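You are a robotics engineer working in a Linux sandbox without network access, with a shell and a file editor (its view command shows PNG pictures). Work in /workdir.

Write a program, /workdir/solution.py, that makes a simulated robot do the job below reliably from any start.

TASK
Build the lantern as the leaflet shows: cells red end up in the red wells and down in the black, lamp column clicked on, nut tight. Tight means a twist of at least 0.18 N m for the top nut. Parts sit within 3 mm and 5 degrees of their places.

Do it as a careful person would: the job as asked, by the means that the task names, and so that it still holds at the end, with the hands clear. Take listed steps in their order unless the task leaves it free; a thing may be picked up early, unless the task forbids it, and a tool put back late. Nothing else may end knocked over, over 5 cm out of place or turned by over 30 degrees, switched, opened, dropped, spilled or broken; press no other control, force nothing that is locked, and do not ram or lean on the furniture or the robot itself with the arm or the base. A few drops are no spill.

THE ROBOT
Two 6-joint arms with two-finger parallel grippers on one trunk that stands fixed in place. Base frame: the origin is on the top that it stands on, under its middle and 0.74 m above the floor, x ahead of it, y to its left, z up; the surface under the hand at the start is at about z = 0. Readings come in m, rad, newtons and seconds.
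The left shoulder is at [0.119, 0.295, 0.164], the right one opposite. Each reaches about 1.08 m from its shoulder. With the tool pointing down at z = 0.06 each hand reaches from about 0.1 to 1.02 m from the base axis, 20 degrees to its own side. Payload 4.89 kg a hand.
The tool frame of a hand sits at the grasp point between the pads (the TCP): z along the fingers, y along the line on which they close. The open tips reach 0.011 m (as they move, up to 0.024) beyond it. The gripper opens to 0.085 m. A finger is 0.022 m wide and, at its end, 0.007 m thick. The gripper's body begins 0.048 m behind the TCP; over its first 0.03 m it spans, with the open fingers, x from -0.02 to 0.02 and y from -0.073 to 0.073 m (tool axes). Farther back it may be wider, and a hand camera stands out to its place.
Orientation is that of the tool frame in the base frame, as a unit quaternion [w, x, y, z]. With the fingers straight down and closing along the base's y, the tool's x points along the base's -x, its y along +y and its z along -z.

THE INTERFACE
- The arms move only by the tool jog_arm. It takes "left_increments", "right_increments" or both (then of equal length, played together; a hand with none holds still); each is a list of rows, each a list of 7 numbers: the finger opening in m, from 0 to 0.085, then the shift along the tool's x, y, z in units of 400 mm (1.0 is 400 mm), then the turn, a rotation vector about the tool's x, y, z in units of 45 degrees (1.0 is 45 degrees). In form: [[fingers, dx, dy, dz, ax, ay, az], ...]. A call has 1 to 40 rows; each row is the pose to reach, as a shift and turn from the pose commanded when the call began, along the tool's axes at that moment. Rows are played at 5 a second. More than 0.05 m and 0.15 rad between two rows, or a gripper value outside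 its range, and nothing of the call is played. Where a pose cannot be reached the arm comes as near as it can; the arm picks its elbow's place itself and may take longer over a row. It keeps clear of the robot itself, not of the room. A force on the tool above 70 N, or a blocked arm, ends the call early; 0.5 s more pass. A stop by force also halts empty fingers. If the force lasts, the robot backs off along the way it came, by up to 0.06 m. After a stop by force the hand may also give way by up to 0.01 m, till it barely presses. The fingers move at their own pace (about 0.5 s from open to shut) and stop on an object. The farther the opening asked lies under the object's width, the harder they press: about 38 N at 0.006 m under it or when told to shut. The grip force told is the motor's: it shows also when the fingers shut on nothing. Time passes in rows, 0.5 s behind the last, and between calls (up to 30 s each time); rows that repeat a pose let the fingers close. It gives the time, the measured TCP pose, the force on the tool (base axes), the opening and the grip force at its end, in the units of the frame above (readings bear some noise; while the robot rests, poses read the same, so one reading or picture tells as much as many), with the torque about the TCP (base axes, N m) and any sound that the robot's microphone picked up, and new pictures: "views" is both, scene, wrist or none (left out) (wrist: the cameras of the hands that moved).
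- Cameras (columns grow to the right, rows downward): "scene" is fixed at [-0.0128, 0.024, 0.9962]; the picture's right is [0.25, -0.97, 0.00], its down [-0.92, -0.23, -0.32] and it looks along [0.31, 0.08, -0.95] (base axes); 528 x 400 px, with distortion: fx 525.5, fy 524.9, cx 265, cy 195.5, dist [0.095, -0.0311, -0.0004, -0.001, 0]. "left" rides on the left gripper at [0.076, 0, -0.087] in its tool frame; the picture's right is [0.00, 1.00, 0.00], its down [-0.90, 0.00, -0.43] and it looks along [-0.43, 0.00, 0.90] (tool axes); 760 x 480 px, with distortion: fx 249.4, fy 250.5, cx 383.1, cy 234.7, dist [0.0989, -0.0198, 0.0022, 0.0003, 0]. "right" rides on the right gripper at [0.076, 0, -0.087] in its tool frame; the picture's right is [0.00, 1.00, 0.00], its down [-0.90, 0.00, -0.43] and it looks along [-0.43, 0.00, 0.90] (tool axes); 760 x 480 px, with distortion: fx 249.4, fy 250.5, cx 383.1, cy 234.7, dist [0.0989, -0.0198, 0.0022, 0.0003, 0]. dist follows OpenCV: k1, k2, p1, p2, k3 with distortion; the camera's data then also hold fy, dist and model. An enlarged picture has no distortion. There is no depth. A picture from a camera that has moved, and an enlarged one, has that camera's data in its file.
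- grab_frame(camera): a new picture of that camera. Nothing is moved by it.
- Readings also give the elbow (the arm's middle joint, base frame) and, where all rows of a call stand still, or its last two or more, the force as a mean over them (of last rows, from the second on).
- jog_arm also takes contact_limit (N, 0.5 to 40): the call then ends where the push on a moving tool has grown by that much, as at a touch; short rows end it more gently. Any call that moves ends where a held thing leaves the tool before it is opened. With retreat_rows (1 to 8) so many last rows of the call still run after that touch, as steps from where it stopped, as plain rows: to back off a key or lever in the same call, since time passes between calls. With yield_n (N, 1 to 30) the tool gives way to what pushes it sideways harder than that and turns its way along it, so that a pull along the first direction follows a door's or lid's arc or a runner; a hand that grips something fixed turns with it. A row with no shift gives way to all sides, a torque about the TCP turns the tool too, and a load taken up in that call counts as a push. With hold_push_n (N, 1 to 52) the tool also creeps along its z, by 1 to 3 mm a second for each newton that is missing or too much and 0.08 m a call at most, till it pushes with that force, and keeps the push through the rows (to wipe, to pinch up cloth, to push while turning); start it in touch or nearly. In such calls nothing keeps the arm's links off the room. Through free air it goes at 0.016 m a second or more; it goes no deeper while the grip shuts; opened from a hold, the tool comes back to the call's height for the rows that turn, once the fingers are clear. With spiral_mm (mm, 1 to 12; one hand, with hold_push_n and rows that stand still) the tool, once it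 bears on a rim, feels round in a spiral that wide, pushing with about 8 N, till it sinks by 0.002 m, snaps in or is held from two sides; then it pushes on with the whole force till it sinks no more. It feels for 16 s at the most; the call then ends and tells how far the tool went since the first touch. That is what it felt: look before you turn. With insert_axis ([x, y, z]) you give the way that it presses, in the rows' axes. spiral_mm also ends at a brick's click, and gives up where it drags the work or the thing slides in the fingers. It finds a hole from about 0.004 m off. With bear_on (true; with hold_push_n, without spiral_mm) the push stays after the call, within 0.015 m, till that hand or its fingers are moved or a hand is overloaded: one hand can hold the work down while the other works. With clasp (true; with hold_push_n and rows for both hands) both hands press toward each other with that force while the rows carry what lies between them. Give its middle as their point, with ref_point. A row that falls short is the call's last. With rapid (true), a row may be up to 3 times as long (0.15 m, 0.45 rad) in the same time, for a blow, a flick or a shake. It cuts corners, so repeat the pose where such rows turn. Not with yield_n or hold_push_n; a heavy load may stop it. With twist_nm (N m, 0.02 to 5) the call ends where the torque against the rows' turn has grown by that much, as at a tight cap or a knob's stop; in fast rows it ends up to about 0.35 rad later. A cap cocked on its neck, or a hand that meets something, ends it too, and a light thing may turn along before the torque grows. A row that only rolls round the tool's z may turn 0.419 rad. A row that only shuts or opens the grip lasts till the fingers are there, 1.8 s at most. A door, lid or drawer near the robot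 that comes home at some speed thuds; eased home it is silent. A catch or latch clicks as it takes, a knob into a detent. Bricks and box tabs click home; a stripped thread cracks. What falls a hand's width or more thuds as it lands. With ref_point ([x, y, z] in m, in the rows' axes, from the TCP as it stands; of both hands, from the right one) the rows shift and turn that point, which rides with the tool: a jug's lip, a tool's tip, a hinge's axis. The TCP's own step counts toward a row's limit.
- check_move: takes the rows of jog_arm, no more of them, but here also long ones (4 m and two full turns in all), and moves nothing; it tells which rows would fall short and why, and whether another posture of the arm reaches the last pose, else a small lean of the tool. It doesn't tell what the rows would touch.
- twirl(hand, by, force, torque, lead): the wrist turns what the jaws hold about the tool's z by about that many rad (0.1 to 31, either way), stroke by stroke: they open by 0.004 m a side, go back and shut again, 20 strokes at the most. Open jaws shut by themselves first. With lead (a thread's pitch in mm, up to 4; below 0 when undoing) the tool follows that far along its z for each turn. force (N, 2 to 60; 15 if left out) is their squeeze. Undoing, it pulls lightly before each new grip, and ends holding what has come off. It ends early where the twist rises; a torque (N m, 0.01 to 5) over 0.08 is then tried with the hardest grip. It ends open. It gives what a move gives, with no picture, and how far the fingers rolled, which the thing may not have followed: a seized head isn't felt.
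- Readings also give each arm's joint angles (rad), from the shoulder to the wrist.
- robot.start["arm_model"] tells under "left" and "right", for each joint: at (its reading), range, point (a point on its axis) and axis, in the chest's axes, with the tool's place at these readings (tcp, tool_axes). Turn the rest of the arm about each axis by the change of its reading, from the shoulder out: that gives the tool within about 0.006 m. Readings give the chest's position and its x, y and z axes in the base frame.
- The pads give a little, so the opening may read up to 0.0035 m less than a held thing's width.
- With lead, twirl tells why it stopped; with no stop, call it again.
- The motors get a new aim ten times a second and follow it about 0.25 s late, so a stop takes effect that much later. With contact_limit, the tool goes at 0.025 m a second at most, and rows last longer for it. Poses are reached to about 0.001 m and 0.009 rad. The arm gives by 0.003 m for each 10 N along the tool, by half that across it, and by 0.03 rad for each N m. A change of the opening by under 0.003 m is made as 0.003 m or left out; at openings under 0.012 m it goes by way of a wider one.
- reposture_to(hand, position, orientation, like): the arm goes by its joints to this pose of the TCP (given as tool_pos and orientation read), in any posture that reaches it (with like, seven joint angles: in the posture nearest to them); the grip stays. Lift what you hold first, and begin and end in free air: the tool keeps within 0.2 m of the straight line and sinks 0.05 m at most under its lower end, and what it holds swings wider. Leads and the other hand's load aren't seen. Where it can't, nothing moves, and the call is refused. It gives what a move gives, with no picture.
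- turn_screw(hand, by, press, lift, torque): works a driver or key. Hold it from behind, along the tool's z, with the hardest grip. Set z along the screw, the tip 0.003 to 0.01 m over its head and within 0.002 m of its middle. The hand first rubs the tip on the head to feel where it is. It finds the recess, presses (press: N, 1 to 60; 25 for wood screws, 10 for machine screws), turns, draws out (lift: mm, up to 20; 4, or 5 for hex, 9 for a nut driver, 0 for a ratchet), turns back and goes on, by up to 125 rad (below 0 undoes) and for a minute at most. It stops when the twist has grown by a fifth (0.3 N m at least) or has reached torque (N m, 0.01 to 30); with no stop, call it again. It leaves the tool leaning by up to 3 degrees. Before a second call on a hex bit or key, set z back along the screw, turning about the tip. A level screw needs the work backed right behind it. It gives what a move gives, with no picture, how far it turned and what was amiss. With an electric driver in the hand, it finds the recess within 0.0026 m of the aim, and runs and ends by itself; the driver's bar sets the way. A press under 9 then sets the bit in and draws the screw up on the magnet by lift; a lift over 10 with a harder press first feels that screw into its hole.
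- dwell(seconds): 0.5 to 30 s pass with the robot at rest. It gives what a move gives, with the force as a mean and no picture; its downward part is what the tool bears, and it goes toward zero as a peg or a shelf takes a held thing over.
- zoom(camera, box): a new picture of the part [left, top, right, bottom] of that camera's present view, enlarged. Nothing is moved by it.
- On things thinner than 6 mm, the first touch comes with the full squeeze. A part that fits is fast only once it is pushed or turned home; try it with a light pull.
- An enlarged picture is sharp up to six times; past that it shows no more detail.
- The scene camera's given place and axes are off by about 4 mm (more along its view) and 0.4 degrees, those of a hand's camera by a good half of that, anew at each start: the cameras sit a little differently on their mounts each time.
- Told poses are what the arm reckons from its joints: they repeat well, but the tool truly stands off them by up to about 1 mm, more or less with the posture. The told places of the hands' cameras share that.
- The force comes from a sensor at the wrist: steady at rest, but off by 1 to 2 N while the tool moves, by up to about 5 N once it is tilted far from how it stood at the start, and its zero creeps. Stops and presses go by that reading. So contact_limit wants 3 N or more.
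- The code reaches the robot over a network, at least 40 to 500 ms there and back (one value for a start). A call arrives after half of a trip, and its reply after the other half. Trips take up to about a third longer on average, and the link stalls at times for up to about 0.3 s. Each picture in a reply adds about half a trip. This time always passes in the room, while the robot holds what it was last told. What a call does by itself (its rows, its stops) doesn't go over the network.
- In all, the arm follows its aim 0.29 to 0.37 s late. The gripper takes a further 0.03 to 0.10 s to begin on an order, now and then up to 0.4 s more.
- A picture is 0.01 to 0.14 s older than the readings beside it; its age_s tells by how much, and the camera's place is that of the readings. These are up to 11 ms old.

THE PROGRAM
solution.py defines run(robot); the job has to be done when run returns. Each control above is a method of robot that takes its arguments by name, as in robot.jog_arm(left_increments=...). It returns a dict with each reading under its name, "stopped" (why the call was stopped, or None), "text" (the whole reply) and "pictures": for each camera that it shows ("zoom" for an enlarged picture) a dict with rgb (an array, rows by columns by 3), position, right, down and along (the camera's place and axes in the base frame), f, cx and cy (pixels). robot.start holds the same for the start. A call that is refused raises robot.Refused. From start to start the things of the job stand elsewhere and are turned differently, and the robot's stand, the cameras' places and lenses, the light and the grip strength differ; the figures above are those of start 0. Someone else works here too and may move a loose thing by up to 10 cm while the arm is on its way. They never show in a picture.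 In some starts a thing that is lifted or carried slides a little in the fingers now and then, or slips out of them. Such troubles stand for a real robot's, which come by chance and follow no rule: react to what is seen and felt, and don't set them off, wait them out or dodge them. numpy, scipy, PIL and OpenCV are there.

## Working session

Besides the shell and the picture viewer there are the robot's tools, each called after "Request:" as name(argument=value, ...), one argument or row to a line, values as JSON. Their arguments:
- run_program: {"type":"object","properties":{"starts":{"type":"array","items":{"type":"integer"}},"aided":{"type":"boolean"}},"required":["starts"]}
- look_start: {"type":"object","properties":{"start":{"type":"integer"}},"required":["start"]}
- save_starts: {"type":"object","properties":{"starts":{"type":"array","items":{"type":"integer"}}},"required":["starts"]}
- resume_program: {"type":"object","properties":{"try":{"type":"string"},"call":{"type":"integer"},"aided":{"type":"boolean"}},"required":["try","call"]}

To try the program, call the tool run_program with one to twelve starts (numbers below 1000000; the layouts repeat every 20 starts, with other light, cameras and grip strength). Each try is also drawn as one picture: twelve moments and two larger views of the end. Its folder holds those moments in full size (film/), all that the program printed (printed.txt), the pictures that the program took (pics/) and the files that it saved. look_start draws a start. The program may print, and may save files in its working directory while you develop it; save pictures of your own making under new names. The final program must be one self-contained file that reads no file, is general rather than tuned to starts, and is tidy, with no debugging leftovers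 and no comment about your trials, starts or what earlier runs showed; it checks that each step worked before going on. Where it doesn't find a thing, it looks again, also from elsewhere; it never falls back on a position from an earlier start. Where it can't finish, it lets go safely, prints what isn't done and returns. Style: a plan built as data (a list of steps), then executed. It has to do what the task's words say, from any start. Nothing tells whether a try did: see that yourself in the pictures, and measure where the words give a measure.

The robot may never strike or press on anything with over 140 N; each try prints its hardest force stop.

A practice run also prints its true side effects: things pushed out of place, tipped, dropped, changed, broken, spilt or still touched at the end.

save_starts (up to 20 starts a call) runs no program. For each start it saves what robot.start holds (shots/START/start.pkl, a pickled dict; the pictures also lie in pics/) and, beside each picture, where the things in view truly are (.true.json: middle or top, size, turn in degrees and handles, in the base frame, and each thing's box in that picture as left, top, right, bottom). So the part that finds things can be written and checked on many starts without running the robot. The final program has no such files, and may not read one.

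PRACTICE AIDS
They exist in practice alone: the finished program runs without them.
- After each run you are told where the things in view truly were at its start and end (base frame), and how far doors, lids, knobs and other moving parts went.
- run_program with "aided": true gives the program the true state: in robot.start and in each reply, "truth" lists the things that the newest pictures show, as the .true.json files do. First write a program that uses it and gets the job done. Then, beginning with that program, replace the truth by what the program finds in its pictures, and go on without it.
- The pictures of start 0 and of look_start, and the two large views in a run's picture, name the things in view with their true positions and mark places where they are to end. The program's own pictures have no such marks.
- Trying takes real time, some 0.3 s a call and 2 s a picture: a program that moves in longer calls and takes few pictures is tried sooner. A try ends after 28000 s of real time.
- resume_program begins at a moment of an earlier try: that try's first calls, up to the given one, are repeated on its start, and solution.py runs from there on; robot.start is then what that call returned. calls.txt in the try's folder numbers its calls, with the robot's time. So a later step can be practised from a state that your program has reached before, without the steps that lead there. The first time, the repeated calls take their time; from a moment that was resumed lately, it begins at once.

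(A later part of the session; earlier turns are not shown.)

```bash
cd /workdir && cat src/10_geometry.py src/20_space.py
```

```text
import itertools
from dataclasses import dataclass, replace

import cv2
import numpy as np
from scipy.optimize import least_squares
from scipy.spatial.transform import Rotation

# ---------------------------------------------------------------- geometry

X, Y, UP = np.eye(3)
FINGERS_DOWN = np.diag([-1.0, 1.0, -1.0])
norm = np.linalg.norm


class Trouble(Exception):
    """A step did not work out; it may be tried again."""


def vec(*values):
    return np.array(values, float)


def unit(v):
    return v / norm(v, axis=-1, keepdims=True)


def turn(rotvec):
    return Rotation.from_rotvec(rotvec).as_matrix()


def rotvec_of(matrix):
    return Rotation.from_matrix(matrix).as_rotvec()


def turn_between(a, b):
    """The shortest turn that takes the unit vector a to b."""
    axis = np.cross(a, b)
    if norm(axis) < 1e-9:
        return np.eye(3) if a @ b > 0 else turn(np.pi * across(a)[0])
    return turn(unit(axis) * np.arctan2(norm(axis), a @ b))


def angle_between(a, b):
    return float(np.degrees(np.arctan2(norm(np.cross(a, b)), a @ b)))


def across(axis):
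    """Two unit vectors at right angles to axis and to each other."""
    first = unit(np.cross(Y if abs(axis[1]) < 0.8 else X, axis))
    return first, np.cross(axis, first)


def heading(degrees):
    return vec(np.cos(np.radians(degrees)), np.sin(np.radians(degrees)), 0)


def attitude(facing, lean=0.0):
    """Fingers down, camera facing the given bearing; a lean swings the fingers that way (degrees)."""
    return turn(UP * np.radians(facing)) @ turn(-Y * np.radians(lean)) @ FINGERS_DOWN


@dataclass
class Pose:
    p: np.ndarray
    R: np.ndarray

    def shifted(self, by):
        return Pose(self.p + by, self.R)

    def to_base(self, points):
        return points @ self.R.T + self.p

    def to_local(self, points):
        return (points - self.p) @ self.R

    def turned(self, matrix, about):
        return Pose(about + matrix @ (self.p - about), matrix @ self.R)

    def inverse(self):
        return Pose(-self.p @ self.R, self.R.T)

    def __matmul__(self, other):
        return Pose(self.to_base(other.p), self.R @ other.R)

    @property
    def axis(self):
        return self.R[:, 2]


def upright(x, y, z, yaw=0.0):
    return Pose(vec(x, y, z), turn(UP * yaw))


# ---------------------------------------------------------------- the arms' shape and the room around them

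UPPER_ARM, FOREARM, WRIST_LINK, HAND_LENGTH = 0.425, 0.392, 0.100, 0.242
SHOULDER_OFFSET, ELBOW_OFFSET, WRIST_OFFSET = 0.138, 0.007, 0.134
JOINTS = [0, 1, 3, 4, 5, 6]
LINK_MARGIN = 0.008
WIDE_OPEN = 0.085


def tip_reach(gap):
    """How far the finger tips stand beyond the TCP at this opening."""
    return np.sqrt(0.057 ** 2 - (gap / 2 - 0.005) ** 2) - 0.0325


def finger_balls(gap):
    """The fingers' ends as balls (x, y, z, radius) in the tool frame."""
    tip, half = tip_reach(gap), gap / 2
    balls = []
    for s in (-1, 1):
        balls += [(x, s * (half + 0.004), tip - back, 0.004) for x in (-0.007, 0, 0.007) for back in (0.004, 0.013)]
        balls += [(x, s * (half + 0.006), tip - back, 0.007) for x in (-0.005, 0.005) for back in (0.022, 0.033)]
    return np.array(balls)


def palm_balls(gap):
    """The rest of the gripper, with its camera."""
    tip, half = tip_reach(gap), gap / 2
    balls = [(0, 0, -0.115, 0.039), (0.079, 0, -0.099, 0.020), (0.052, 0, -0.115, 0.010), (-0.039, 0, -0.101, 0.025)]
    for s in (-1, 1):
        balls += [(0, s * 0.016, -0.070, 0.022), (0, s * 0.052, -0.070, 0.022),
                  (0, s * (0.036 + half / 2), tip - 0.070, 0.019), (0, s * (half + 0.016), tip - 0.051, 0.016)]
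    return np.array(balls)


def placed(balls, pose):
    return np.c_[pose.to_base(balls[:, :3]), balls[:, 3]]


class Kinematics:
    """Closed-form kinematics of one arm, elbow up. All methods work on arrays of postures."""

    def __init__(self, model, chest):
        self.side = np.sign(model["axis"][0][2])
        self.root = vec(*chest) + model["point"][0]
        self.limits = np.array(model["range"])[JOINTS] + [0.05, -0.05]
        self.limits[2, 0], self.limits[4] = 0.3, (0.3, np.pi - 0.3)

    def _axes(self, first_joint):
        c, s = np.cos(self.side * first_joint), np.sin(self.side * first_joint)
        return np.stack([c, s, 0 * c], -1), self.side * np.stack([-s, c, 0 * c], -1)

    def _chain(self, q):
        ahead, inward = self._axes(q[:, 0])

        def pitched(angle):
            return np.sin(angle)[:, None] * ahead + np.cos(angle)[:, None] * UP

        pitch = q[:, 1] + q[:, 2] - q[:, 3] + np.pi / 2
        upper, fore, link = pitched(q[:, 1]), pitched(q[:, 1] + q[:, 2]), pitched(pitch)
        z = np.cos(q[:, 4:5]) * inward + np.sin(q[:, 4:5]) * pitched(pitch + np.pi / 2)
        x = -np.cos(q[:, 5:]) * link - np.sin(self.side * q[:, 5:]) * np.cross(z, link)
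        wrist = self.root + UPPER_ARM * upper + FOREARM * fore + WRIST_OFFSET * inward + WRIST_LINK * link
        return inward, upper, fore, link, wrist, np.stack([x, np.cross(z, x), z], -1)

    def forward(self, q):
        *_, wrist, R = self._chain(q)
        return wrist + HAND_LENGTH * R[:, :, 2], R

    def inverse(self, p, R):
        """The postures for these poses, NaN where one is out of reach or of the joints' ranges."""
        x, z = R[:, :, 0], R[:, :, 2]
        wrist = p - HAND_LENGTH * z - self.root
        with np.errstate(invalid="ignore", divide="ignore"):
            first = self.side * np.arctan2(wrist[:, 1], wrist[:, 0]) - np.arcsin(WRIST_OFFSET / norm(wrist[:, :2], axis=1))
            ahead, inward = self._axes(first)
            pitch = (np.arctan2((z * ahead).sum(1), z[:, 2]) - np.pi / 2 + np.pi / 2) % (2 * np.pi) - np.pi / 2
            link = np.sin(pitch)[:, None] * ahead + np.cos(pitch)[:, None] * UP
            out, high = ((wrist - WRIST_LINK * link) * ahead).sum(1), wrist[:, 2] - WRIST_LINK * link[:, 2]
            elbow = np.arccos((out ** 2 + high ** 2 - UPPER_ARM ** 2 - FOREARM ** 2) / (2 * UPPER_ARM * FOREARM))
            lift = np.arctan2(out, high) - np.arctan2(FOREARM * np.sin(elbow), UPPER_ARM + FOREARM * np.cos(elbow))
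            roll = self.side * np.arctan2(-(x * np.cross(z, link)).sum(1), -(x * link).sum(1))
            bend = np.arccos((z * inward).sum(1))
        q = np.stack([first, lift, elbow, lift + elbow - pitch + np.pi / 2, bend, roll], -1)
        q[~((q >= self.limits[:, 0]) & (q <= self.limits[:, 1])).all(1)] = np.nan
        return q

    def balls(self, q, hand):
        """Balls that cover the arm: those of base and upper arm, of the forearm, and of wrist and hand."""
        inward, upper, fore, link, wrist, R = self._chain(q)

        def row(start, way, places, radius):
            centres = start[:, None] + way[:, None] * np.array(places)[:, None]
            return np.concatenate([centres, np.full(centres.shape[:2] + (1,), radius + LINK_MARGIN)], -1)

        root = np.broadcast_to(self.root, upper.shape)
        elbow = root + UPPER_ARM * upper
        trunk = [row(root, 0 * upper + UP, [-0.085, -0.03, 0.015], 0.062), row(root, inward, [0.08, 0.15], 0.062),
                 row(root + SHOULDER_OFFSET * inward, upper, np.arange(0.08, 0.4, 0.05), 0.052),
                 row(elbow, inward, [0.01, 0.08, 0.15], 0.060)]
        forearm = [row(elbow + ELBOW_OFFSET * inward, fore, np.arange(0.08, 0.38, 0.048), 0.042)]
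        held = np.concatenate([np.einsum("nij,mj->nmi", R, hand[:, :3] + HAND_LENGTH * UP) + wrist[:, None],
                               np.broadcast_to(hand[:, 3:], (len(q), len(hand), 1))], -1)
        end = [row(elbow + FOREARM * fore, inward, [-0.01, 0.04, 0.09], 0.042), row(wrist, link, [-0.12, -0.08, -0.04], 0.042),
               row(wrist, R[:, :, 2], [-0.02, 0.02, 0.06, 0.095], 0.040), held]
        return [np.concatenate(group, 1) for group in (trunk, forearm, end)]


def ball_gaps(a, b):
    """The least gap between two sets of balls, for each posture."""
    square = (a[..., :3] ** 2).sum(-1)[:, :, None] + (b[..., :3] ** 2).sum(-1)[:, None] - 2 * a[..., :3] @ b[..., :3].swapaxes(1, 2)
    return (np.sqrt(np.maximum(square, 0)) - a[:, :, None, 3] - b[:, None, :, 3]).min((1, 2))


MAST = np.array([(*(vec(-0.015, 0, 0.1) + t * vec(-0.135, 0, 0.65)), 0.026) for t in np.linspace(0, 1.2, 30)]
                + [(-0.02, 0, 0.04, 0.062), (0.045, 0, 0.1, 0.035), (-0.11, 0, 0.92, 0.07)])


KNOWN_ROUND, CLUTTER_HEIGHT = 0.15, 0.125


@dataclass
class Room:
    """What the arms keep clear of: upright cylinders (x, y, radius, height), balls, the leaflet's faces and the top.

    Away from the things that are known, the top is taken to be cluttered.
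    """
    posts: np.ndarray
    balls: np.ndarray
    faces: np.ndarray

    def gaps(self, balls):
        centres, radii = balls[..., :3], balls[..., 3]
        free, nearest = centres[..., 2], np.inf
        for x, y, radius, height in self.posts:
            aside, above = np.hypot(centres[..., 0] - x, centres[..., 1] - y) - radius, centres[..., 2] - height
            free = np.minimum(free, np.hypot(np.maximum(aside, 0), np.maximum(above, 0)) + np.minimum(np.maximum(aside, above), 0))
            nearest = np.minimum(nearest, aside)
        free = np.minimum(free, np.where(nearest > KNOWN_ROUND, centres[..., 2] - CLUTTER_HEIGHT, np.inf))
        if len(self.faces):
            free = np.minimum(free, (centres @ self.faces[:, :3].T - self.faces[:, 3]).max(-1))
        return np.minimum((free - radii).min(1), ball_gaps(balls, self.balls[None]))
```

```bash
cd /workdir && cat src/30_vision.py src/35_parts.py
```

```text
# ---------------------------------------------------------------- seeing: outlines of round parts fitted to pictures

RED, WHITE, LIGHT = range(3)
CUES = np.array([[1, -1, 0], [0, 0, 1], [0, 1, 0]], np.float32)


@dataclass(frozen=True)
class Ring:
    """A circular edge (mm) on a face that looks up (way 1) or down (-1).

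    sign: the cue is higher inside (1), outside (-1) or on either side (0).
    arc: "all", "near" or "far" of a ring on that face, a cylinder's "end" against the background, or a "seam" round its wall.
    """
    radius: float
    height: float
    cue: int
    sign: int
    arc: str = "all"
    way: int = 1
    centre: tuple = (0, 0)

    def moved(self, way, by):
        return replace(self, height=way * self.height + by, way=way * self.way)

    def sample(self, eye, count):
        bearing, half = facing_arc(self.radius, eye[:2] - self.centre)
        face_shows = (eye[2] - self.height) * self.way > 0
        on_wall = self.arc in ("end", "seam")
        arc = self.arc if not on_wall else "far" if self.arc == "end" and face_shows else "near"
        middle, span = {"all": (bearing, np.pi), "near": (bearing, half), "far": (bearing + np.pi, np.pi - half)}[arc]
        count = int(round(count * span / np.pi)) if on_wall or face_shows else 0
        angles = middle + span * (2 * (np.arange(count) + 0.5) / max(count, 1) - 1)
        out = np.stack([np.cos(angles), np.sin(angles), 0 * angles], 1)
        return vec(*self.centre, self.height) + self.radius * out, 0 * out + self.way * UP if on_wall else out, np.cross(UP, out)


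@dataclass(frozen=True)
class Wall:
    """The two straight sides of a cylinder (mm) as they stand against the background."""
    radius: float
    low: float
    high: float
    cue: int
    sign: int

    def moved(self, way, by):
        low, high = sorted((way * self.low + by, way * self.high + by))
        return replace(self, low=low, high=high)

    def sample(self, eye, count):
        bearing, half = facing_arc(self.radius, eye[:2])
        seen_length = (self.high - self.low) * self.radius * np.tan(half) / norm(eye - self.high * UP)
        count = int(round(count * min(0.5, seen_length / (2 * np.pi * self.radius))))
        angles = np.repeat([bearing - half, bearing + half], count)
        out = np.stack([np.cos(angles), np.sin(angles), 0 * angles], 1)
        heights = np.tile(np.linspace(self.low, self.high, count), 2)
        return self.radius * out + heights[:, None] * UP, out, 0 * out + UP


@dataclass(frozen=True)
class Border:
    """A straight edge (mm) of a flat face; out points away from the face."""
    start: tuple
    end: tuple
    out: tuple
    cue: int
    sign: int

    def sample(self, eye, count):
        points = np.linspace(self.start, self.end, count)
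        return points, 0 * points + self.out, 0 * points + unit(points[-1] - points[0])


def facing_arc(radius, eye):
    """Bearing and half angle of the side of an upright cylinder that faces the eye."""
    return np.arctan2(eye[1], eye[0]), np.arccos(min(1.0, radius / max(norm(eye), 1e-6)))


@dataclass
class Outline:
    """Points along the visible edges of a thing, with their normals in the picture."""
    points: np.ndarray
    normals: np.ndarray
    cues: np.ndarray
    signs: np.ndarray

    def only(self, chosen):
        return Outline(self.points[chosen], self.normals[chosen], self.cues[chosen], self.signs[chosen])


@dataclass
class Sighting:
    """A fitted pose, and the share of the visible outline that lies on edges in the picture."""
    pose: Pose
    share: float


class View:
    """An enlarged picture with its camera. Balls (screens) and other things (solids) may hide what is sought."""

    def __init__(self, picture, mount, level, screens):
        u, _, v = np.linalg.svd(np.stack([picture["right"], picture["down"], picture["along"]], 1))
        self.told = Pose(vec(*picture["position"]) - level * UP, u @ v)
        self.camera = self.mounted(mount)
        self.f, self.centre = picture["f"], vec(picture["cx"], picture["cy"])
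        self.size = vec(*picture["rgb"].shape[1::-1])
        self.cues = cv2.GaussianBlur(picture["rgb"].astype(np.float32) @ CUES.T, (0, 0), 1.0)
        self.screens, self.solids = screens, []

    def mounted(self, mount):
        return self.told @ Pose(mount[:3], turn(mount[3:]))

    def project(self, points, camera=None):
        local = (camera or self.camera).to_local(points)
        return local[..., :2] / np.maximum(local[..., 2:], 1e-3) * self.f + self.centre

    def scale(self, point):
        """Pixels to the metre at this point."""
        return self.f / max(self.camera.to_local(point)[2], 0.02)

    def shows(self, points):
        pixels, rays = self.project(points), points - self.camera.p
        shown = ((pixels > 3) & (pixels < self.size - 4)).all(-1)
        offsets = self.screens[:, :3] - self.camera.p
        foot = unit(rays) @ offsets.T
        along = np.clip(foot, 0, norm(rays, axis=1)[:, None])
        shown &= ((offsets ** 2).sum(1) - 2 * along * foot + along ** 2 > self.screens[:, 3] ** 2).all(1)
        for solid in self.solids:
            shown &= ~solid.hides(self.camera.p, rays)
        return shown

    def read(self, pixels, cues, image):
        """Each point's own cue at an array (rows, points, 2) of pixels."""
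        values = cv2.remap(image, pixels.astype(np.float32), None, cv2.INTER_LINEAR, borderMode=cv2.BORDER_REPLICATE)
        return values[:, np.arange(len(cues)), cues]

    def outline(self, edges, pose, count):
        """The part of the outline that is in view, and the number of points of the whole."""
        eye = pose.to_local(self.camera.p) * 1000
        samples = [edge.sample(eye, count) for edge in edges]
        points, out, along = (np.concatenate(column) / 1000 for column in zip(*samples))
        counts = [len(sample[0]) for sample in samples]
        pixels = self.project(pose.to_base(points))
        tangent = self.project(pose.to_base(points + 0.1 * along)) - pixels
        normals = unit(tangent[:, ::-1] * [1, -1] + 1e-9)
        normals *= np.sign(((self.project(pose.to_base(points + 0.1 * out)) - pixels) * normals).sum(1))[:, None]
        whole = Outline(points, normals, np.repeat([e.cue for e in edges], counts), np.repeat([e.sign for e in edges], counts))
        return whole.only(self.shows(pose.to_base(points))), max(len(points), 1)

    def search(self, edges, poses, shifts, grain):
        """Tries every pose with every shift. Gives (score, pose) with the best shift of each pose, best first."""
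        found = []
        probe = max(1.5, 0.8 * grain * np.median([self.scale(pose.p) for pose in poses]))
        smooth = cv2.GaussianBlur(self.cues, (0, 0), 0.4 * probe)
        for pose in poses:
            outline, total = self.outline(edges, pose, 24)
            outline = outline.only(outline.signs != 0)
            if len(outline.points) < 0.25 * total:
                continue
            pixels = self.project((pose.to_base(outline.points) + shifts[:, None]).astype(np.float32))
            inner, outer = (self.read(pixels + s * probe * outline.normals, outline.cues, smooth) for s in (-1, 1))
            contrast = (inner - outer) * outline.signs
            scores = (contrast / (abs(contrast) + 8)).sum(1) / (0.75 * len(outline.points) + 0.25 * total)
            found.append((float(scores.max()), pose.shifted(shifts[scores.argmax()])))
        return sorted(found, key=lambda item: -item[0])

    def marks(self, edges, pose, reach):
        """Looks for the edges within reach (pixels) of the outline. Gives the outline, where they are, and how many were sought."""
        outline, total = self.outline(edges, pose, 72)
        sought = max(len(outline.points), 0.3 * total)
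        if not len(outline.points):
            return outline, np.zeros((0, 2)), sought
        pixels = self.project(pose.to_base(outline.points))
        steps = np.arange(-np.ceil(reach) - 1, np.ceil(reach) + 1.1, 0.5)
        values = self.read(pixels + steps[:, None, None] * outline.normals, outline.cues, self.cues)
        slope = values[:-4] - values[4:]
        slope = np.where(outline.signs == 0, abs(slope), slope * outline.signs)
        offsets = steps[2:-2]
        peak = np.clip((slope * np.exp(-0.5 * (offsets / reach) ** 2)[:, None]).argmax(0), 1, len(offsets) - 2)
        before, top, after = (slope[peak + k, np.arange(len(peak))] for k in (-1, 0, 1))
        fine = offsets[peak] + 0.5 * np.clip(0.5 * (before - after) / np.minimum(before - 2 * top + after, -1e-3), -1, 1)
        clear = top > 3.5
        return outline.only(clear), (pixels + fine[:, None] * outline.normals)[clear], sought

    def misfit(self, outline, marks, pose, camera=None):
        return ((self.project(pose.to_base(outline.points), camera) - marks) * outline.normals).sum(1)

    def fit(self, edges, pose, slack, expected=None):
        """Fits the outline from a pose that is about 1.5 mm off at most.

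        slack tells how far the thing may be from the expected pose: along, then about, the axes of that pose.
        """
        expected, scale = expected or pose, self.scale(pose.p)
        pivot = vec(0, 0, max(getattr(edge, "height", 0) for edge in edges) / 1000)

        def posed(x):
            R = expected.R @ turn(x[3:])
            return Pose(expected.to_base(pivot + x[:3]) - R @ pivot, R)

        x = np.r_[expected.to_local(pose.to_base(pivot)) - pivot, rotvec_of(expected.R.T @ pose.R)]
        for reach in (0.002, 0.0014, 0.001, 0.0007, 0.0006):
            reach = max(2.5, reach * scale)
            outline, marks, sought = self.marks(edges, posed(x), reach)
            if len(marks) < 12:
                return Sighting(pose, 0.0)
            x = improve(lambda y: np.r_[0.3 * soften(self.misfit(outline, marks, posed(y)) * 4 / reach), y / slack],
                        x, [1e-3] * 3 + [1e-2] * 3)
        near = abs(self.misfit(outline, marks, posed(x))) < max(1.0, 0.0003 * scale)
        return Sighting(posed(x), near.sum() / sought)


def improve(errors, x, scales):
    """The values near x that make the squares of these errors least."""
    return x + least_squares(lambda change: errors(x + change), 0 * x, x_scale=scales, max_nfev=25).x


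def soften(errors):
    """Errors whose squares grow only slowly beyond 1, so that stray edges count little."""
    return np.sign(errors) * np.sqrt(np.log1p(errors ** 2))


def grid(axes, reach, grain):
    """Shifts along the given axes, up to reach either way."""
    steps = np.arange(-round(reach / grain), round(reach / grain) + 1) * grain
    return np.array(list(itertools.product(steps, repeat=len(axes)))) @ np.array(axes)


def scan(view, edges, rests, most):
    """The likeliest poses of a thing anywhere in a picture, as (score, pose). rests are the poses it may have at the origin."""
    grain = max(0.0015, 1.5 / view.scale(view.camera.p * [1, 1, 0]))
    middles = grid([X, Y], 0.8, 27 * grain) + 0.35 * X
    middles = middles[(middles[:, 0] > -0.1) & (middles[:, 0] < 0.8)]
    pixels = view.project(middles + 0.02 * UP)
    middles = middles[((pixels > -30) & (pixels < view.size + 30)).all(1)]
    best = []
    for score, pose in view.search(edges, [rest.shifted(p) for p in middles for rest in rests], grid([X, Y], 13 * grain, grain), grain):
        if len(best) < most and all(norm(pose.p - other.p) > 0.015 for _, other in best):
            best.append((score, pose))
    return best


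def fit_mount(views, poses):
    """Finds how a camera truly sits on its hand from several views of the red rims, each with its own rough pose of them.

    Gives the mount's shift and turn, the height at which this arm sees the top, the base's pose and the mean misfit (pixels).
    """
    yaw = np.angle(sum((pose.R[0, 0] + 1j * pose.R[1, 0]) ** 2 for pose in poses)) / 2
    middle = np.mean([pose.p for pose in poses], 0)
    scales = vec(0.003, 0.003, 0.006, *[0.007] * 3, 0.01, 0.01, 0.002, 0.1, 1.0)

    def base(x):
        return upright(*(middle[:2] + x[6:8]), x[8], yaw + x[9])

    def misfits(x):
        return np.concatenate([view.misfit(outline, marks, base(x), view.mounted(x[:6])) + x[10]
                               for view, (outline, marks, _) in zip(views, found)])

    found = [view.marks(RED_RIMS, pose, 3) for view, pose in zip(views, poses)]
    x = np.zeros(11)
    for softness in (8, 2, 0.5):
        x = improve(lambda y: np.r_[soften(misfits(y) / softness), 2 * y / scales / max(softness, 1)], x, scales)
    return x[:6], x[8], base(x).shifted(-x[8] * UP), float(np.median(abs(misfits(x))))


# ---------------------------------------------------------------- the parts (shapes in mm, places in m)

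TRAY_FLOOR = 0.006
ROD_TOP = 0.181
WELL_CIRCLE, WELL_TOP = 29.1, 36.0
PAD_INSET = 0.006


@dataclass(frozen=True)
class Part:
    """A round part, with its origin in the middle of its foot and z along its axis."""
    name: str
    tiers: tuple            # cylinders (radius, low, high) that cover it
    edges: tuple
    width: float = 0.0      # where it is gripped: how wide,
    grip: float = 0.0       # how high above its foot,
    lean: float = 0.0       # and how far the hand leans to keep clear of the rod (degrees)
    seat: float = 0.0       # height of its foot in the finished lantern
    entry: float = 0.0      # height of its foot as it meets the well or the rod
    push: float = 0.0       # force that seats it (N)

    @property
    def radius(self):
        return max(tier[0] for tier in self.tiers) / 1000

    @property
    def height(self):
        return max(tier[2] for tier in self.tiers) / 1000

    def balls(self, pose):
        balls = []
        for radius, low, high in np.array(self.tiers) / 1000:
            size = min(radius, (high - low) / 2, 0.013)
            count = int(np.ceil(2 * np.pi * (radius - size) / max(size, 0.008) / 1.2)) or 1
            for z in np.linspace(low + size, high - size, int(np.ceil((high - low) / size)) - 1):
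                balls += [(*((radius - size) * heading(360 * k / count) + z * UP), size) for k in range(count)]
        return placed(np.array(balls), pose)

    def posts(self, pose):
        """Upright cylinders (x, y, radius, height) that cover it."""
        if pose.axis[2] > 0.98:
            return [(*pose.p[:2], radius / 1000, pose.p[2] + high / 1000) for radius, _, high in self.tiers]
        return [(x, y, size, z + size) for x, y, z, size in self.balls(pose)]

    def grasp(self, spin, lean=None, grip=None):
        """The part's pose in the tool frame when it is held, the camera facing the bearing spin of the part's own frame."""
        R = attitude(spin, self.lean if lean is None else lean)
        return Pose((grip or self.grip) * UP - (tip_reach(self.width) - PAD_INSET) * R[:, 2], R).inverse()


@dataclass(eq=False)
class Thing:
    """One of the parts on the bench. Its pose is None while it is not known where it is."""
    part: Part
    pose: Pose = None
    fitted: bool = False

    def middle(self):
        return self.pose.to_base(self.part.height / 2 * UP)

    def hides(self, eye, rays):
        """Which of the rays from the eye pass through it."""
        eye, rays = self.pose.to_local(eye) * 1000, rays @ self.pose.R * 1000 + 1e-9
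        closest = -(rays[:, :2] @ eye[:2]) / (rays[:, :2] ** 2).sum(1)
        hidden = np.zeros(len(rays), bool)
        for radius, low, high in self.part.tiers:
            enter, leave = np.sort(np.clip([(low + 1 - eye[2]) / rays[:, 2], (high - 1 - eye[2]) / rays[:, 2]], 0, 1), 0)
            hidden |= (enter < leave) & (norm(eye[:2] + np.clip(closest, enter, leave)[:, None] * rays[:, :2], axis=1) < radius)
        return hidden


def silhouette(radius, low, high, cue, sign):
    return Ring(radius, high, cue, sign, "end"), Wall(radius, low + 1, high - 1, cue, sign), Ring(radius, low, cue, sign, "end", -1)


def moved(edges, way, by):
    return tuple(edge.moved(way, by) for edge in edges)


RED_RIMS = tuple(Ring(17.1, WELL_TOP, RED, 1, centre=(s * WELL_CIRCLE, 0)) for s in (1, -1))
BASE_ROUND = silhouette(56, 2, 34, RED, -1) + (Ring(49.5, 41, LIGHT, -1), Ring(49.5, 41, RED, 1))
BASE = Part("base", ((56, 0, 34), (51.5, 34, 37), (3, 0, 181)), BASE_ROUND + RED_RIMS)
CELL = Part("cell", ((13, 0, 50),),
            (Ring(13, 48.1, RED, 1, "end"), Wall(13, 34, 47, RED, 1), Ring(13, 33, RED, 1, "seam", -1), Wall(13, 2, 31, LIGHT, -1),
             Ring(10.55, 49, RED, -1), Ring(10.55, 49, WHITE, 1), Ring(13, 0.3, WHITE, 1, "near", -1), Ring(12.8, 0, WHITE, 0, "far", -1)),
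            width=0.026, grip=0.043, lean=25, seat=0.006, entry=0.036, push=35)
TURNED_CELL = replace(CELL, edges=moved(CELL.edges, -1, 50))
COVER_RINGS = (Ring(56, 34, LIGHT, 1, "near"), Ring(33, 40, LIGHT, 1, "near"), Ring(30.8, 40, LIGHT, -1, "far"), Ring(16, 52, LIGHT, 1, "near"))
COVER = Part("cover", ((56, 0, 34), (33, 34, 40), (16, 34, 52)),
             silhouette(56, 0, 34, RED, -1) + COVER_RINGS + (Ring(3.4, 50.8, LIGHT, -1, "far"),),
             width=0.032, grip=0.0475, lean=35, seat=0.034, entry=ROD_TOP - 0.031, push=25)
COLUMN = Part("lamp column", ((11, 0, 40),),
              (Ring(11.05, 40, WHITE, 1), Ring(3.75, 40, WHITE, -1), Ring(11.05, 0, WHITE, 0, "end", -1), Wall(11.05, 1, 39, WHITE, 0)),
              width=0.022, grip=0.030, lean=30, seat=0.086, entry=ROD_TOP, push=35)
REFLECTOR = Part("reflector", ((20, 0, 15.5),), (Ring(20.05, 15.5, WHITE, 1), Ring(3.75, 15.5, WHITE, -1), Ring(20.05, 7, WHITE, 0, "end", -1)),
                 width=0.040, grip=0.015, seat=0.126, entry=ROD_TOP, push=8)
GLOBE = Part("globe", ((29, 0, 75),),
             (Ring(29, 75, WHITE, 1), Ring(26.05, 75, WHITE, -1), Wall(29, 2, 73, WHITE, 1), Ring(29, 0, WHITE, 1, "end", -1)),
             width=0.058, grip=0.063, seat=0.068, entry=0.142, push=8)
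HOOD = Part("hood", ((48, 0, 10), (32, 10, 15), (15, 14, 31)),
            (Ring(48, 7.9, RED, -1, "end"), Ring(48, 6, RED, -1, "end", -1), Ring(48, 8, LIGHT, 1, "near"), Ring(15, 31, LIGHT, 1, "near"),
             Ring(3.4, 29.8, LIGHT, -1, "far")),
            width=0.030, grip=0.025, seat=0.137, entry=ROD_TOP - 0.006, push=8)
NUT = Part("nut", ((15, 0, 15),), silhouette(14.75, 3.8, 15, RED, 1) + (Ring(14.85, 15, RED, 1, "near"), Ring(4.25, 15, RED, -1)),
           width=0.0298, grip=0.012, seat=0.168, entry=ROD_TOP, push=8)

LEAFLET_SIZE = vec(0.193, 0.420, 0.265)
LEAFLET_SLOPE = 0.51
LEAFLET_EDGES = (Border((0, -205, 2), (0, 205, 2), (-1, 0, 0), WHITE, 1),
                 *(Border((5, s * 210, 10), (180 * LEAFLET_SLOPE, s * 210, 180), (0, s, 0), WHITE, 1) for s in (1, -1)))


def leaflet_faces(pose):
    """The planes (normal, offset) that enclose the leaflet; its pose is that of the middle of its front foot."""
    depth, width, height = LEAFLET_SIZE
    faces = [(unit(vec(-1, 0, LEAFLET_SLOPE)), 0.012), (X, depth + 0.015), (Y, width / 2 + 0.015), (-Y, width / 2 + 0.015), (UP, height + 0.005)]
    return np.array([(*pose.R @ normal, offset + pose.R @ normal @ pose.p) for normal, offset in faces])
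```

```bash
cd /workdir && cat src/40_arm.py src/50_bench.py
```

```text
# ---------------------------------------------------------------- one arm: moving, gripping, looking

CAMERA_PLACE = vec(0.076, 0, -0.087)
CAMERA_AXES = np.array([[0, -0.903, -0.43], [1, 0, 0], [0, -0.43, 0.903]])
PARKED = vec(0.35, -0.2, 0.95, 0.75, np.pi / 2, 0.35)
TRAVEL_MARGIN = 0.012
TOUCH = 4.0


class NoWay(Trouble):
    """The arm cannot get there."""


class Arm:
    def __init__(self, bench, name):
        self.bench, self.robot, self.name = bench, bench.robot, name
        start = self.robot.start
        self.kinematics = Kinematics(start["arm_model"][name], start["chest position"])
        self.lens = start["pictures"][name]
        self.mount, self.level = np.zeros(6), 0.0
        self.opening = WIDE_OPEN
        self.load, self.grasp = None, None
        self.take_readings(start)

    def take_readings(self, reply):
        w, x, y, z = reply[self.name + "_orientation"]
        self.pose = Pose(vec(*reply[self.name + "_tool_pos"]) - self.level * UP, Rotation.from_quat([x, y, z, w]).as_matrix())
        self.posture = vec(*reply[self.name + "_joint angles"])[JOINTS]
        self.gap = reply[self.name + "_finger_gap"]
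        self.force = vec(*reply[self.name + "_contact_force"])
        self.torque = vec(*reply[self.name + "_torque"])
        self.reply = reply
        if self.load:
            self.load.pose = self.pose @ self.grasp
        return reply

    def holding(self, pose):
        """The tool's pose that gives the load this pose."""
        return pose @ self.grasp.inverse()

    # ---- where the arm can go

    def hand(self):
        """Balls in the tool frame that cover the hand and its load."""
        load = [self.load.part.balls(self.grasp)] if self.load else []
        return np.vstack([palm_balls(self.gap), finger_balls(self.gap), *load])

    def body(self, posture):
        return np.concatenate(self.kinematics.balls(posture[None], self.hand()), 1)[0]

    def solve(self, poses):
        return self.kinematics.inverse(np.array([pose.p for pose in poses]), np.array([pose.R for pose in poses]))

    def clearance(self, postures, room, hand):
        """The arm's least distance from the room and from itself in each posture; -1 where there is no posture."""
        gaps, real = np.full(len(postures), -1.0), ~np.isnan(postures).any(1)
        if real.any():
            trunk, forearm, end = self.kinematics.balls(postures[real], hand)
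            moving = np.concatenate([trunk[:, 5:], forearm, end], 1)
            gaps[real] = np.min([room.gaps(moving), ball_gaps(end, trunk), ball_gaps(end[:, 9:], forearm)], 0)
        return gaps

    def merit(self, options, room, gap):
        """From 0 to 1: how much room the arm and its joints have in all the poses of each option, with this opening."""
        poses = [pose for option in options for pose in option]
        postures, limits = self.solve(poses), self.kinematics.limits
        ease = np.nan_to_num(np.minimum(postures - limits[:, 0], limits[:, 1] - postures).min(1))
        arm_room = self.clearance(postures, room, palm_balls(gap))
        fingers = finger_balls(gap)
        finger_room = room.gaps(np.array([placed(fingers, pose) for pose in poses])) + 0.001
        merits = np.sqrt(np.clip([ease / 0.4, arm_room / 0.025, finger_room / 0.01], 0, 1))
        return merits.reshape(3, len(options), -1).min(2).prod(0)

    def stretch(self, a, b, straight):
        """Closely spaced postures from a to b: in step by the joints, or with the tool on a straight line."""
        (start, end), _ = self.kinematics.forward(np.array([a, b]))
        share = np.linspace(0, 1, 2 + int(max(norm(end - start) / 0.008, abs(b - a).max() / 0.03)))[:, None]
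        postures = a + share * (b - a)
        if straight:
            postures = self.kinematics.inverse(start + share * (end - start), self.kinematics.forward(postures)[1])
        return postures if abs(np.diff(postures, axis=0)).max() < 0.15 else None

    def detours(self, goal):
        """Lists of poses to go by, the lowest and shortest first."""
        yield []
        here = self.pose
        for height in max(here.p[2], goal.p[2]) + vec(0, 0.03, 0.06, 0.1, 0.15, 0.22):
            above = [Pose(vec(*pose.p[:2], height), pose.R) for pose in (here, goal)]
            yield from (above[:1], above[1:], above)
        chance = np.random.default_rng(0)
        for _ in range(300):
            ends = [pose.shifted(chance.uniform(0, 0.15) * unit(UP - chance.uniform(0, 3) * pose.axis)) for pose in (here, goal)]
            middle = Pose(chance.uniform([0.25, -0.4, 0.15], [0.5, 0.4, 0.5]), attitude(chance.uniform(-180, 180)))
            yield [via for via in (ends[0], middle, ends[1]) if chance.random() < 0.75]

    def route(self, goal):
        """Legs of closely spaced poses that lead to the goal, clear of everything."""
        room, hand = self.bench.room(self), self.hand()
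        ends = self.clearance(np.vstack([self.posture, self.solve([goal])]), room, hand)
        if ends[1] < 0:
            raise NoWay(f"the {self.name} arm has no room where it should go")
        least = min(TRAVEL_MARGIN, ends.min() - 0.001)

        def free(postures):
            return postures is not None and all(self.clearance(some, room, hand).min() >= least for some in (postures[::8], postures))

        for vias in self.detours(goal):
            stops = np.vstack([self.posture, self.solve(vias + [goal])])
            if self.clearance(stops, room, hand).min() < least:
                continue
            legs = []
            for a, b in zip(stops, stops[1:]):
                legs.append(next(filter(free, (self.stretch(a, b, straight) for straight in (True, False))), None))
                if legs[-1] is None:
                    break
            else:
                return [[Pose(p, R) for p, R in zip(*self.kinematics.forward(leg[1:]))] for leg in legs]
        raise NoWay(f"the {self.name} arm finds no free way")

    # ---- moving

    def jog(self, poses, **options):
        rows = [[self.opening, *(self.pose.to_local(pose.p) / 0.4), *(rotvec_of(self.pose.R.T @ pose.R) / (np.pi / 4))]
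                for pose in poses]
        self.take_readings(self.robot.jog_arm(**{self.name + "_increments": np.array(rows).tolist()}, **options))
        if self.load and self.gap < self.load.part.width - 0.0045:
            lost, self.load = self.load, None
            lost.pose = None
            raise Trouble(f"the {lost.part.name} slipped out of the {self.name} hand")
        return self.reply

    def travel(self, goal):
        """Goes to a pose by a free way, in rows as long as suits the load."""
        stride, swing = (0.026, 0.10) if self.load else (0.044, 0.13)
        legs, rows = self.route(goal), [self.pose]
        for leg in legs:
            for pose, following in zip(leg, leg[1:]):
                if norm(following.p - rows[-1].p) > stride or norm(rotvec_of(rows[-1].R.T @ following.R)) > swing:
                    rows.append(pose)
            rows += [goal] if leg is legs[-1] else [leg[-1]] * 2
        rows = rows[1:]
        while rows:
            count = 1
            while count < min(40, len(rows)) and norm(rotvec_of(self.pose.R.T @ rows[count].R)) < 2.9:
                count += 1
            reply = self.jog(rows[:count])
            if reply["stopped"] or norm(self.pose.p - rows[count - 1].p) > 0.005:
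                raise Trouble(f"the {self.name} arm was held up on its way: {reply['stopped']}")
            rows = rows[count:]

    def park(self):
        if abs(self.posture - PARKED).max() > 0.05:
            (p,), (R,) = self.kinematics.forward(PARKED[None])
            self.travel(Pose(p, R))

    def line(self, goal, stride=0.02, **options):
        """Goes straight to a pose close by. Tells whether it got there without being stopped."""
        start, spin = self.pose, rotvec_of(goal.R @ self.pose.R.T)
        count = int(np.clip(np.ceil(max(norm(goal.p - start.p) / stride, norm(spin) / 0.08)), 1, 40))
        rows = [Pose(start.p + share * (goal.p - start.p), turn(share * spin) @ start.R) for share in np.arange(1, count + 1) / count]
        return not self.jog(rows, **options)["stopped"]

    def feel(self, goal, force=TOUCH):
        """Goes slowly to a pose close by, until it touches something. Tells whether it got there."""
        return self.line(goal, stride=0.004, contact_limit=force)

    def settle(self, goal, within=0.0004):
        """Goes to a pose close by and works off the play in the joints by small corrections."""
        for _ in range(5):
            if norm((goal.p - self.pose.p) * [1, 1, 0.4]) < within and norm(rotvec_of(goal.R @ self.pose.R.T)) < 0.008:
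                return
            if not self.line(goal):
                raise Trouble(f"the {self.name} hand met something")

    def set_fingers(self, opening):
        self.opening = float(np.clip(opening, 0, WIDE_OPEN))
        self.jog([self.pose] * 2)

    # ---- looking

    def look(self, point, radius):
        """An enlarged picture that holds the ball of this radius round the point."""
        lens, size = self.lens, vec(*self.lens["rgb"].shape[1::-1])
        corners = (self.pose.to_local(point + radius * unit(grid([X, Y, UP], 1, 1) + 1e-9)) - CAMERA_PLACE) @ CAMERA_AXES
        flat = corners[:, :2] / np.maximum(corners[:, 2:], 0.02)
        square = np.minimum((flat ** 2).sum(1, keepdims=True), 3)
        pixels = flat * (1 + lens["dist"][0] * square + lens["dist"][1] * square ** 2) * lens["f"] + [lens["cx"], lens["cy"]]
        low, high = pixels.min(0), pixels.max(0)
        half = size / 2 * np.clip(((high - low) / size).max(), 1 / 6, 0.99)
        middle = np.clip((low + high) / 2, half, size - half)
        reply = self.robot.zoom(camera=self.name, box=[*(middle - half).tolist(), *(middle + half).tolist()])
        own = np.vstack([palm_balls(self.gap)[4:], finger_balls(self.gap)])
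        return View(reply["pictures"]["zoom"], self.mount, self.level, placed(own, self.pose))


def viewpoint(target, facing, lean, distance, slope):
    """The tool pose whose camera sees the target from this distance, along a line this many degrees off the vertical."""
    R = attitude(facing, lean)
    sight = np.sin(np.radians(slope)) * heading(facing) - np.cos(np.radians(slope)) * UP
    return Pose(target - distance * sight - R @ CAMERA_PLACE, R)


# ---------------------------------------------------------------- the bench: where things are

STANDING = vec(0.005, 0.005, 0.0001, 0.0005, 0.0005, 0.1)
ANY_HEIGHT = vec(0.005, 0.005, 0.005, 0.0005, 0.0005, 0.1)
IN_HAND = vec(0.004, 0.002, 0.004, 0.01, 0.05, 0.01)
GRAIN = 0.0012
SURVEY_TILES = ((0.22, 0.08), (0.36, 0.08), (0.22, 0.30), (0.36, 0.30))
CALIBRATION_VIEWS = ((0, -20, 0.31, -5), (90, 20, 0.31, 25), (160, 0, 0.3, 5), (-80, 10, 0.3, 15), (0, 0, 0.42, 20))


def clearest(sightings):
    return max(sightings, key=lambda sighting: sighting.share, default=Sighting(None, 0.0))


class Bench:
    def __init__(self, robot):
        self.robot = robot
        self.arms = [Arm(self, name) for name in ("left", "right")]
        self.base = Thing(BASE)
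        self.parts = [Thing(part) for part in (COVER, HOOD, GLOBE, CELL, CELL, CELL, CELL, NUT, REFLECTOR, COLUMN)]
        self.leaflet = None

    def other(self, arm):
        return self.arms[arm is self.arms[0]]

    def known(self):
        return [thing for thing in [self.base] + self.parts if thing.pose]

    def loose(self, part=None):
        held = [arm.load for arm in self.arms]
        return [thing for thing in self.parts if not thing.fitted and thing not in held and (not part or thing.part.name == part.name)]

    def room(self, arm, without=(), other_parked=False):
        """What this arm has to keep clear of."""
        other = self.other(arm)
        posts = [post for thing in self.known() if thing not in (arm.load, other.load, *without) for post in thing.part.posts(thing.pose)]
        posts += [(*thing.pose.p[:2], 0, 0) for thing in without]
        if self.leaflet is None:
            posts.append((0.6, 0, 0.3, LEAFLET_SIZE[2]))
        faces = np.zeros((0, 4)) if self.leaflet is None else leaflet_faces(self.leaflet)
        return Room(np.array(posts), np.vstack([MAST, other.body(PARKED if other_parked else other.posture)]), faces)

    def park(self):
        for arm in sorted(self.arms, key=lambda arm: -abs(arm.pose.p[1])):
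            arm.park()

    # ---- from above

    def find_leaflet(self):
        poses = [upright(0.52, y, 0, np.radians(yaw)) for yaw in range(-30, 31, 2) for y in (-0.2, 0, 0.2)]
        shifts = grid([X, Y / 2], 0.2, 0.008)
        found = [arm.look(vec(0.4, -0.05 * arm.kinematics.side, 0.03), 0.36).search(LEAFLET_EDGES, poses, shifts, 0.008)[:1]
                 for arm in self.arms]
        score, pose = max(sum(found, []), key=lambda item: item[0], default=(0, None))
        if score < 0.5:
            raise Trouble("the leaflet is not in sight")
        self.leaflet = pose

    def survey(self):
        """Finds the base and all loose parts anew, with both hands up."""
        self.park()
        views = [arm.look(vec(x, -y * arm.kinematics.side, 0.03), 0.13) for arm in self.arms for x, y in SURVEY_TILES]
        for thing in self.loose():
            thing.pose = None
        if not self.base.pose:
            self.spot([self.base], BASE_ROUND, views, 0)
        for part in dict.fromkeys(thing.part for thing in self.loose()):
            self.spot(self.loose(part), part.edges, views, TRAY_FLOOR)

    def spot(self, things, edges, views, floor):
        """Gives these like things the likeliest places that are not taken."""
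        candidates = []
        for view in views:
            view.solids = self.known()
            for score, pose in scan(view, edges, [upright(0, 0, floor)], len(things) + 2):
                if score > 0.4:
                    sighting = view.fit(edges, pose, STANDING)
                    candidates.append((score + sighting.share, sighting.pose))
        things = list(things)
        for quality, pose in sorted(candidates, key=lambda item: -item[0]):
            if things and quality > 1.2 and self.vacant(pose, things[0].part):
                things.pop(0).pose = pose

    def vacant(self, pose, part):
        return all(norm((pose.p - thing.pose.p)[:2]) > 0.7 * (part.radius + thing.part.radius) for thing in self.known())

    # ---- from close by

    def calibrate(self, arm):
        """Learns how the hand's camera sits from several views of the red wells."""
        views, poses = [], []
        turns = np.radians(np.arange(0, 180, 5))
        for facing, *rest in CALIBRATION_VIEWS:
            target = self.base.pose.p + WELL_TOP / 1000 * UP
            try:
                arm.travel(viewpoint(target, facing * arm.kinematics.side, *rest))
            except NoWay:
                continue
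            view = arm.look(target, 0.07)
            _, pose = view.search(BASE.edges, [upright(*self.base.pose.p, yaw) for yaw in turns], grid([X, Y], 0.016, 0.002), 0.002)[0]
            sighting = view.fit(RED_RIMS, view.fit(BASE.edges, pose, ANY_HEIGHT).pose, ANY_HEIGHT)
            if sighting.share > 0.6:
                views.append(view)
                poses.append(sighting.pose)
        if len(views) < 3:
            raise Trouble(f"the {arm.name} camera has too few good views of the base")
        mount, level, pose, misfit = fit_mount(views, poses)
        if misfit > 0.6:
            raise Trouble(f"the {arm.name} camera's views of the base do not agree")
        arm.mount, arm.level, self.base.pose = mount, arm.level + level, pose
        arm.take_readings(arm.reply)

    def close_up(self, arm, thing, reach):
        view = arm.look(thing.middle(), np.hypot(thing.part.radius, thing.part.height / 2) + reach)
        view.solids = [other for other in self.known() if other is not thing and other.part is not GLOBE]
        return view

    def check_place(self, arm, thing, reach):
        """Measures where a standing part is, within reach of where it was."""
        view, edges = self.close_up(arm, thing, reach), thing.part.edges
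        starts = [Pose(vec(*thing.pose.p[:2], floor), thing.pose.R) for floor in (TRAY_FLOOR, 0)]
        sighting = clearest(view.fit(edges, pose, ANY_HEIGHT) for _, pose in view.search(edges, starts, grid([X, Y], reach, GRAIN), GRAIN))
        if sighting.share < 0.45:
            raise Trouble(f"the {thing.part.name} is not where it was")
        thing.pose = sighting.pose

    def check_load(self, arm):
        """Measures how the load sits in the fingers."""
        thing, edges, side = arm.load, arm.load.part.edges, arm.pose.R[:, 1]
        view, pads = self.close_up(arm, thing, 0.005), thing.pose.to_base(thing.part.grip * UP)
        ray = unit(pads - view.camera.p)
        poses = [thing.pose.turned(turn(side * np.radians(pitch)), pads).shifted(depth * ray)
                 for pitch in range(-15, 16, 5) for depth in (-0.005, 0, 0.005)]
        shifts = grid([np.cross(side, ray), side / 5], 0.009, GRAIN / 2)
        starts = [thing.pose] + [pose for _, pose in view.search(edges, poses, shifts, GRAIN / 2)[:4]]
        sighting = clearest(view.fit(edges, pose, IN_HAND, thing.pose) for pose in starts)
        if sighting.share < 0.4:
            raise Trouble(f"the {thing.part.name} sits badly in the {arm.name} hand")
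        thing.pose = sighting.pose
        arm.grasp = arm.pose.inverse() @ thing.pose

    def lantern_edges(self):
        if any(thing.fitted and thing.part is COVER for thing in self.parts):
            return silhouette(56, 2, 68, RED, -1) + moved(COVER_RINGS, 1, 1000 * COVER.seat)
        return BASE.edges

    def check_base(self, arm):
        """Measures where the lantern stands, and takes what is fitted along."""
        base, edges = self.base, self.lantern_edges()
        view = arm.look(base.pose.p + 0.035 * UP, 0.075)
        view.solids = [thing for thing in self.known() if thing is not base and thing.part not in (GLOBE, COVER) or thing is arm.load]
        sighting = clearest(view.fit(edges, pose, STANDING) for _, pose in view.search(edges, [base.pose], grid([X, Y], 0.008, GRAIN), GRAIN))
        if sighting.share < 0.45:
            raise Trouble("the base is not where it was")
        change = sighting.pose @ base.pose.inverse()
        for thing in [base] + [thing for thing in self.parts if thing.fitted]:
            thing.pose = change @ thing.pose
```

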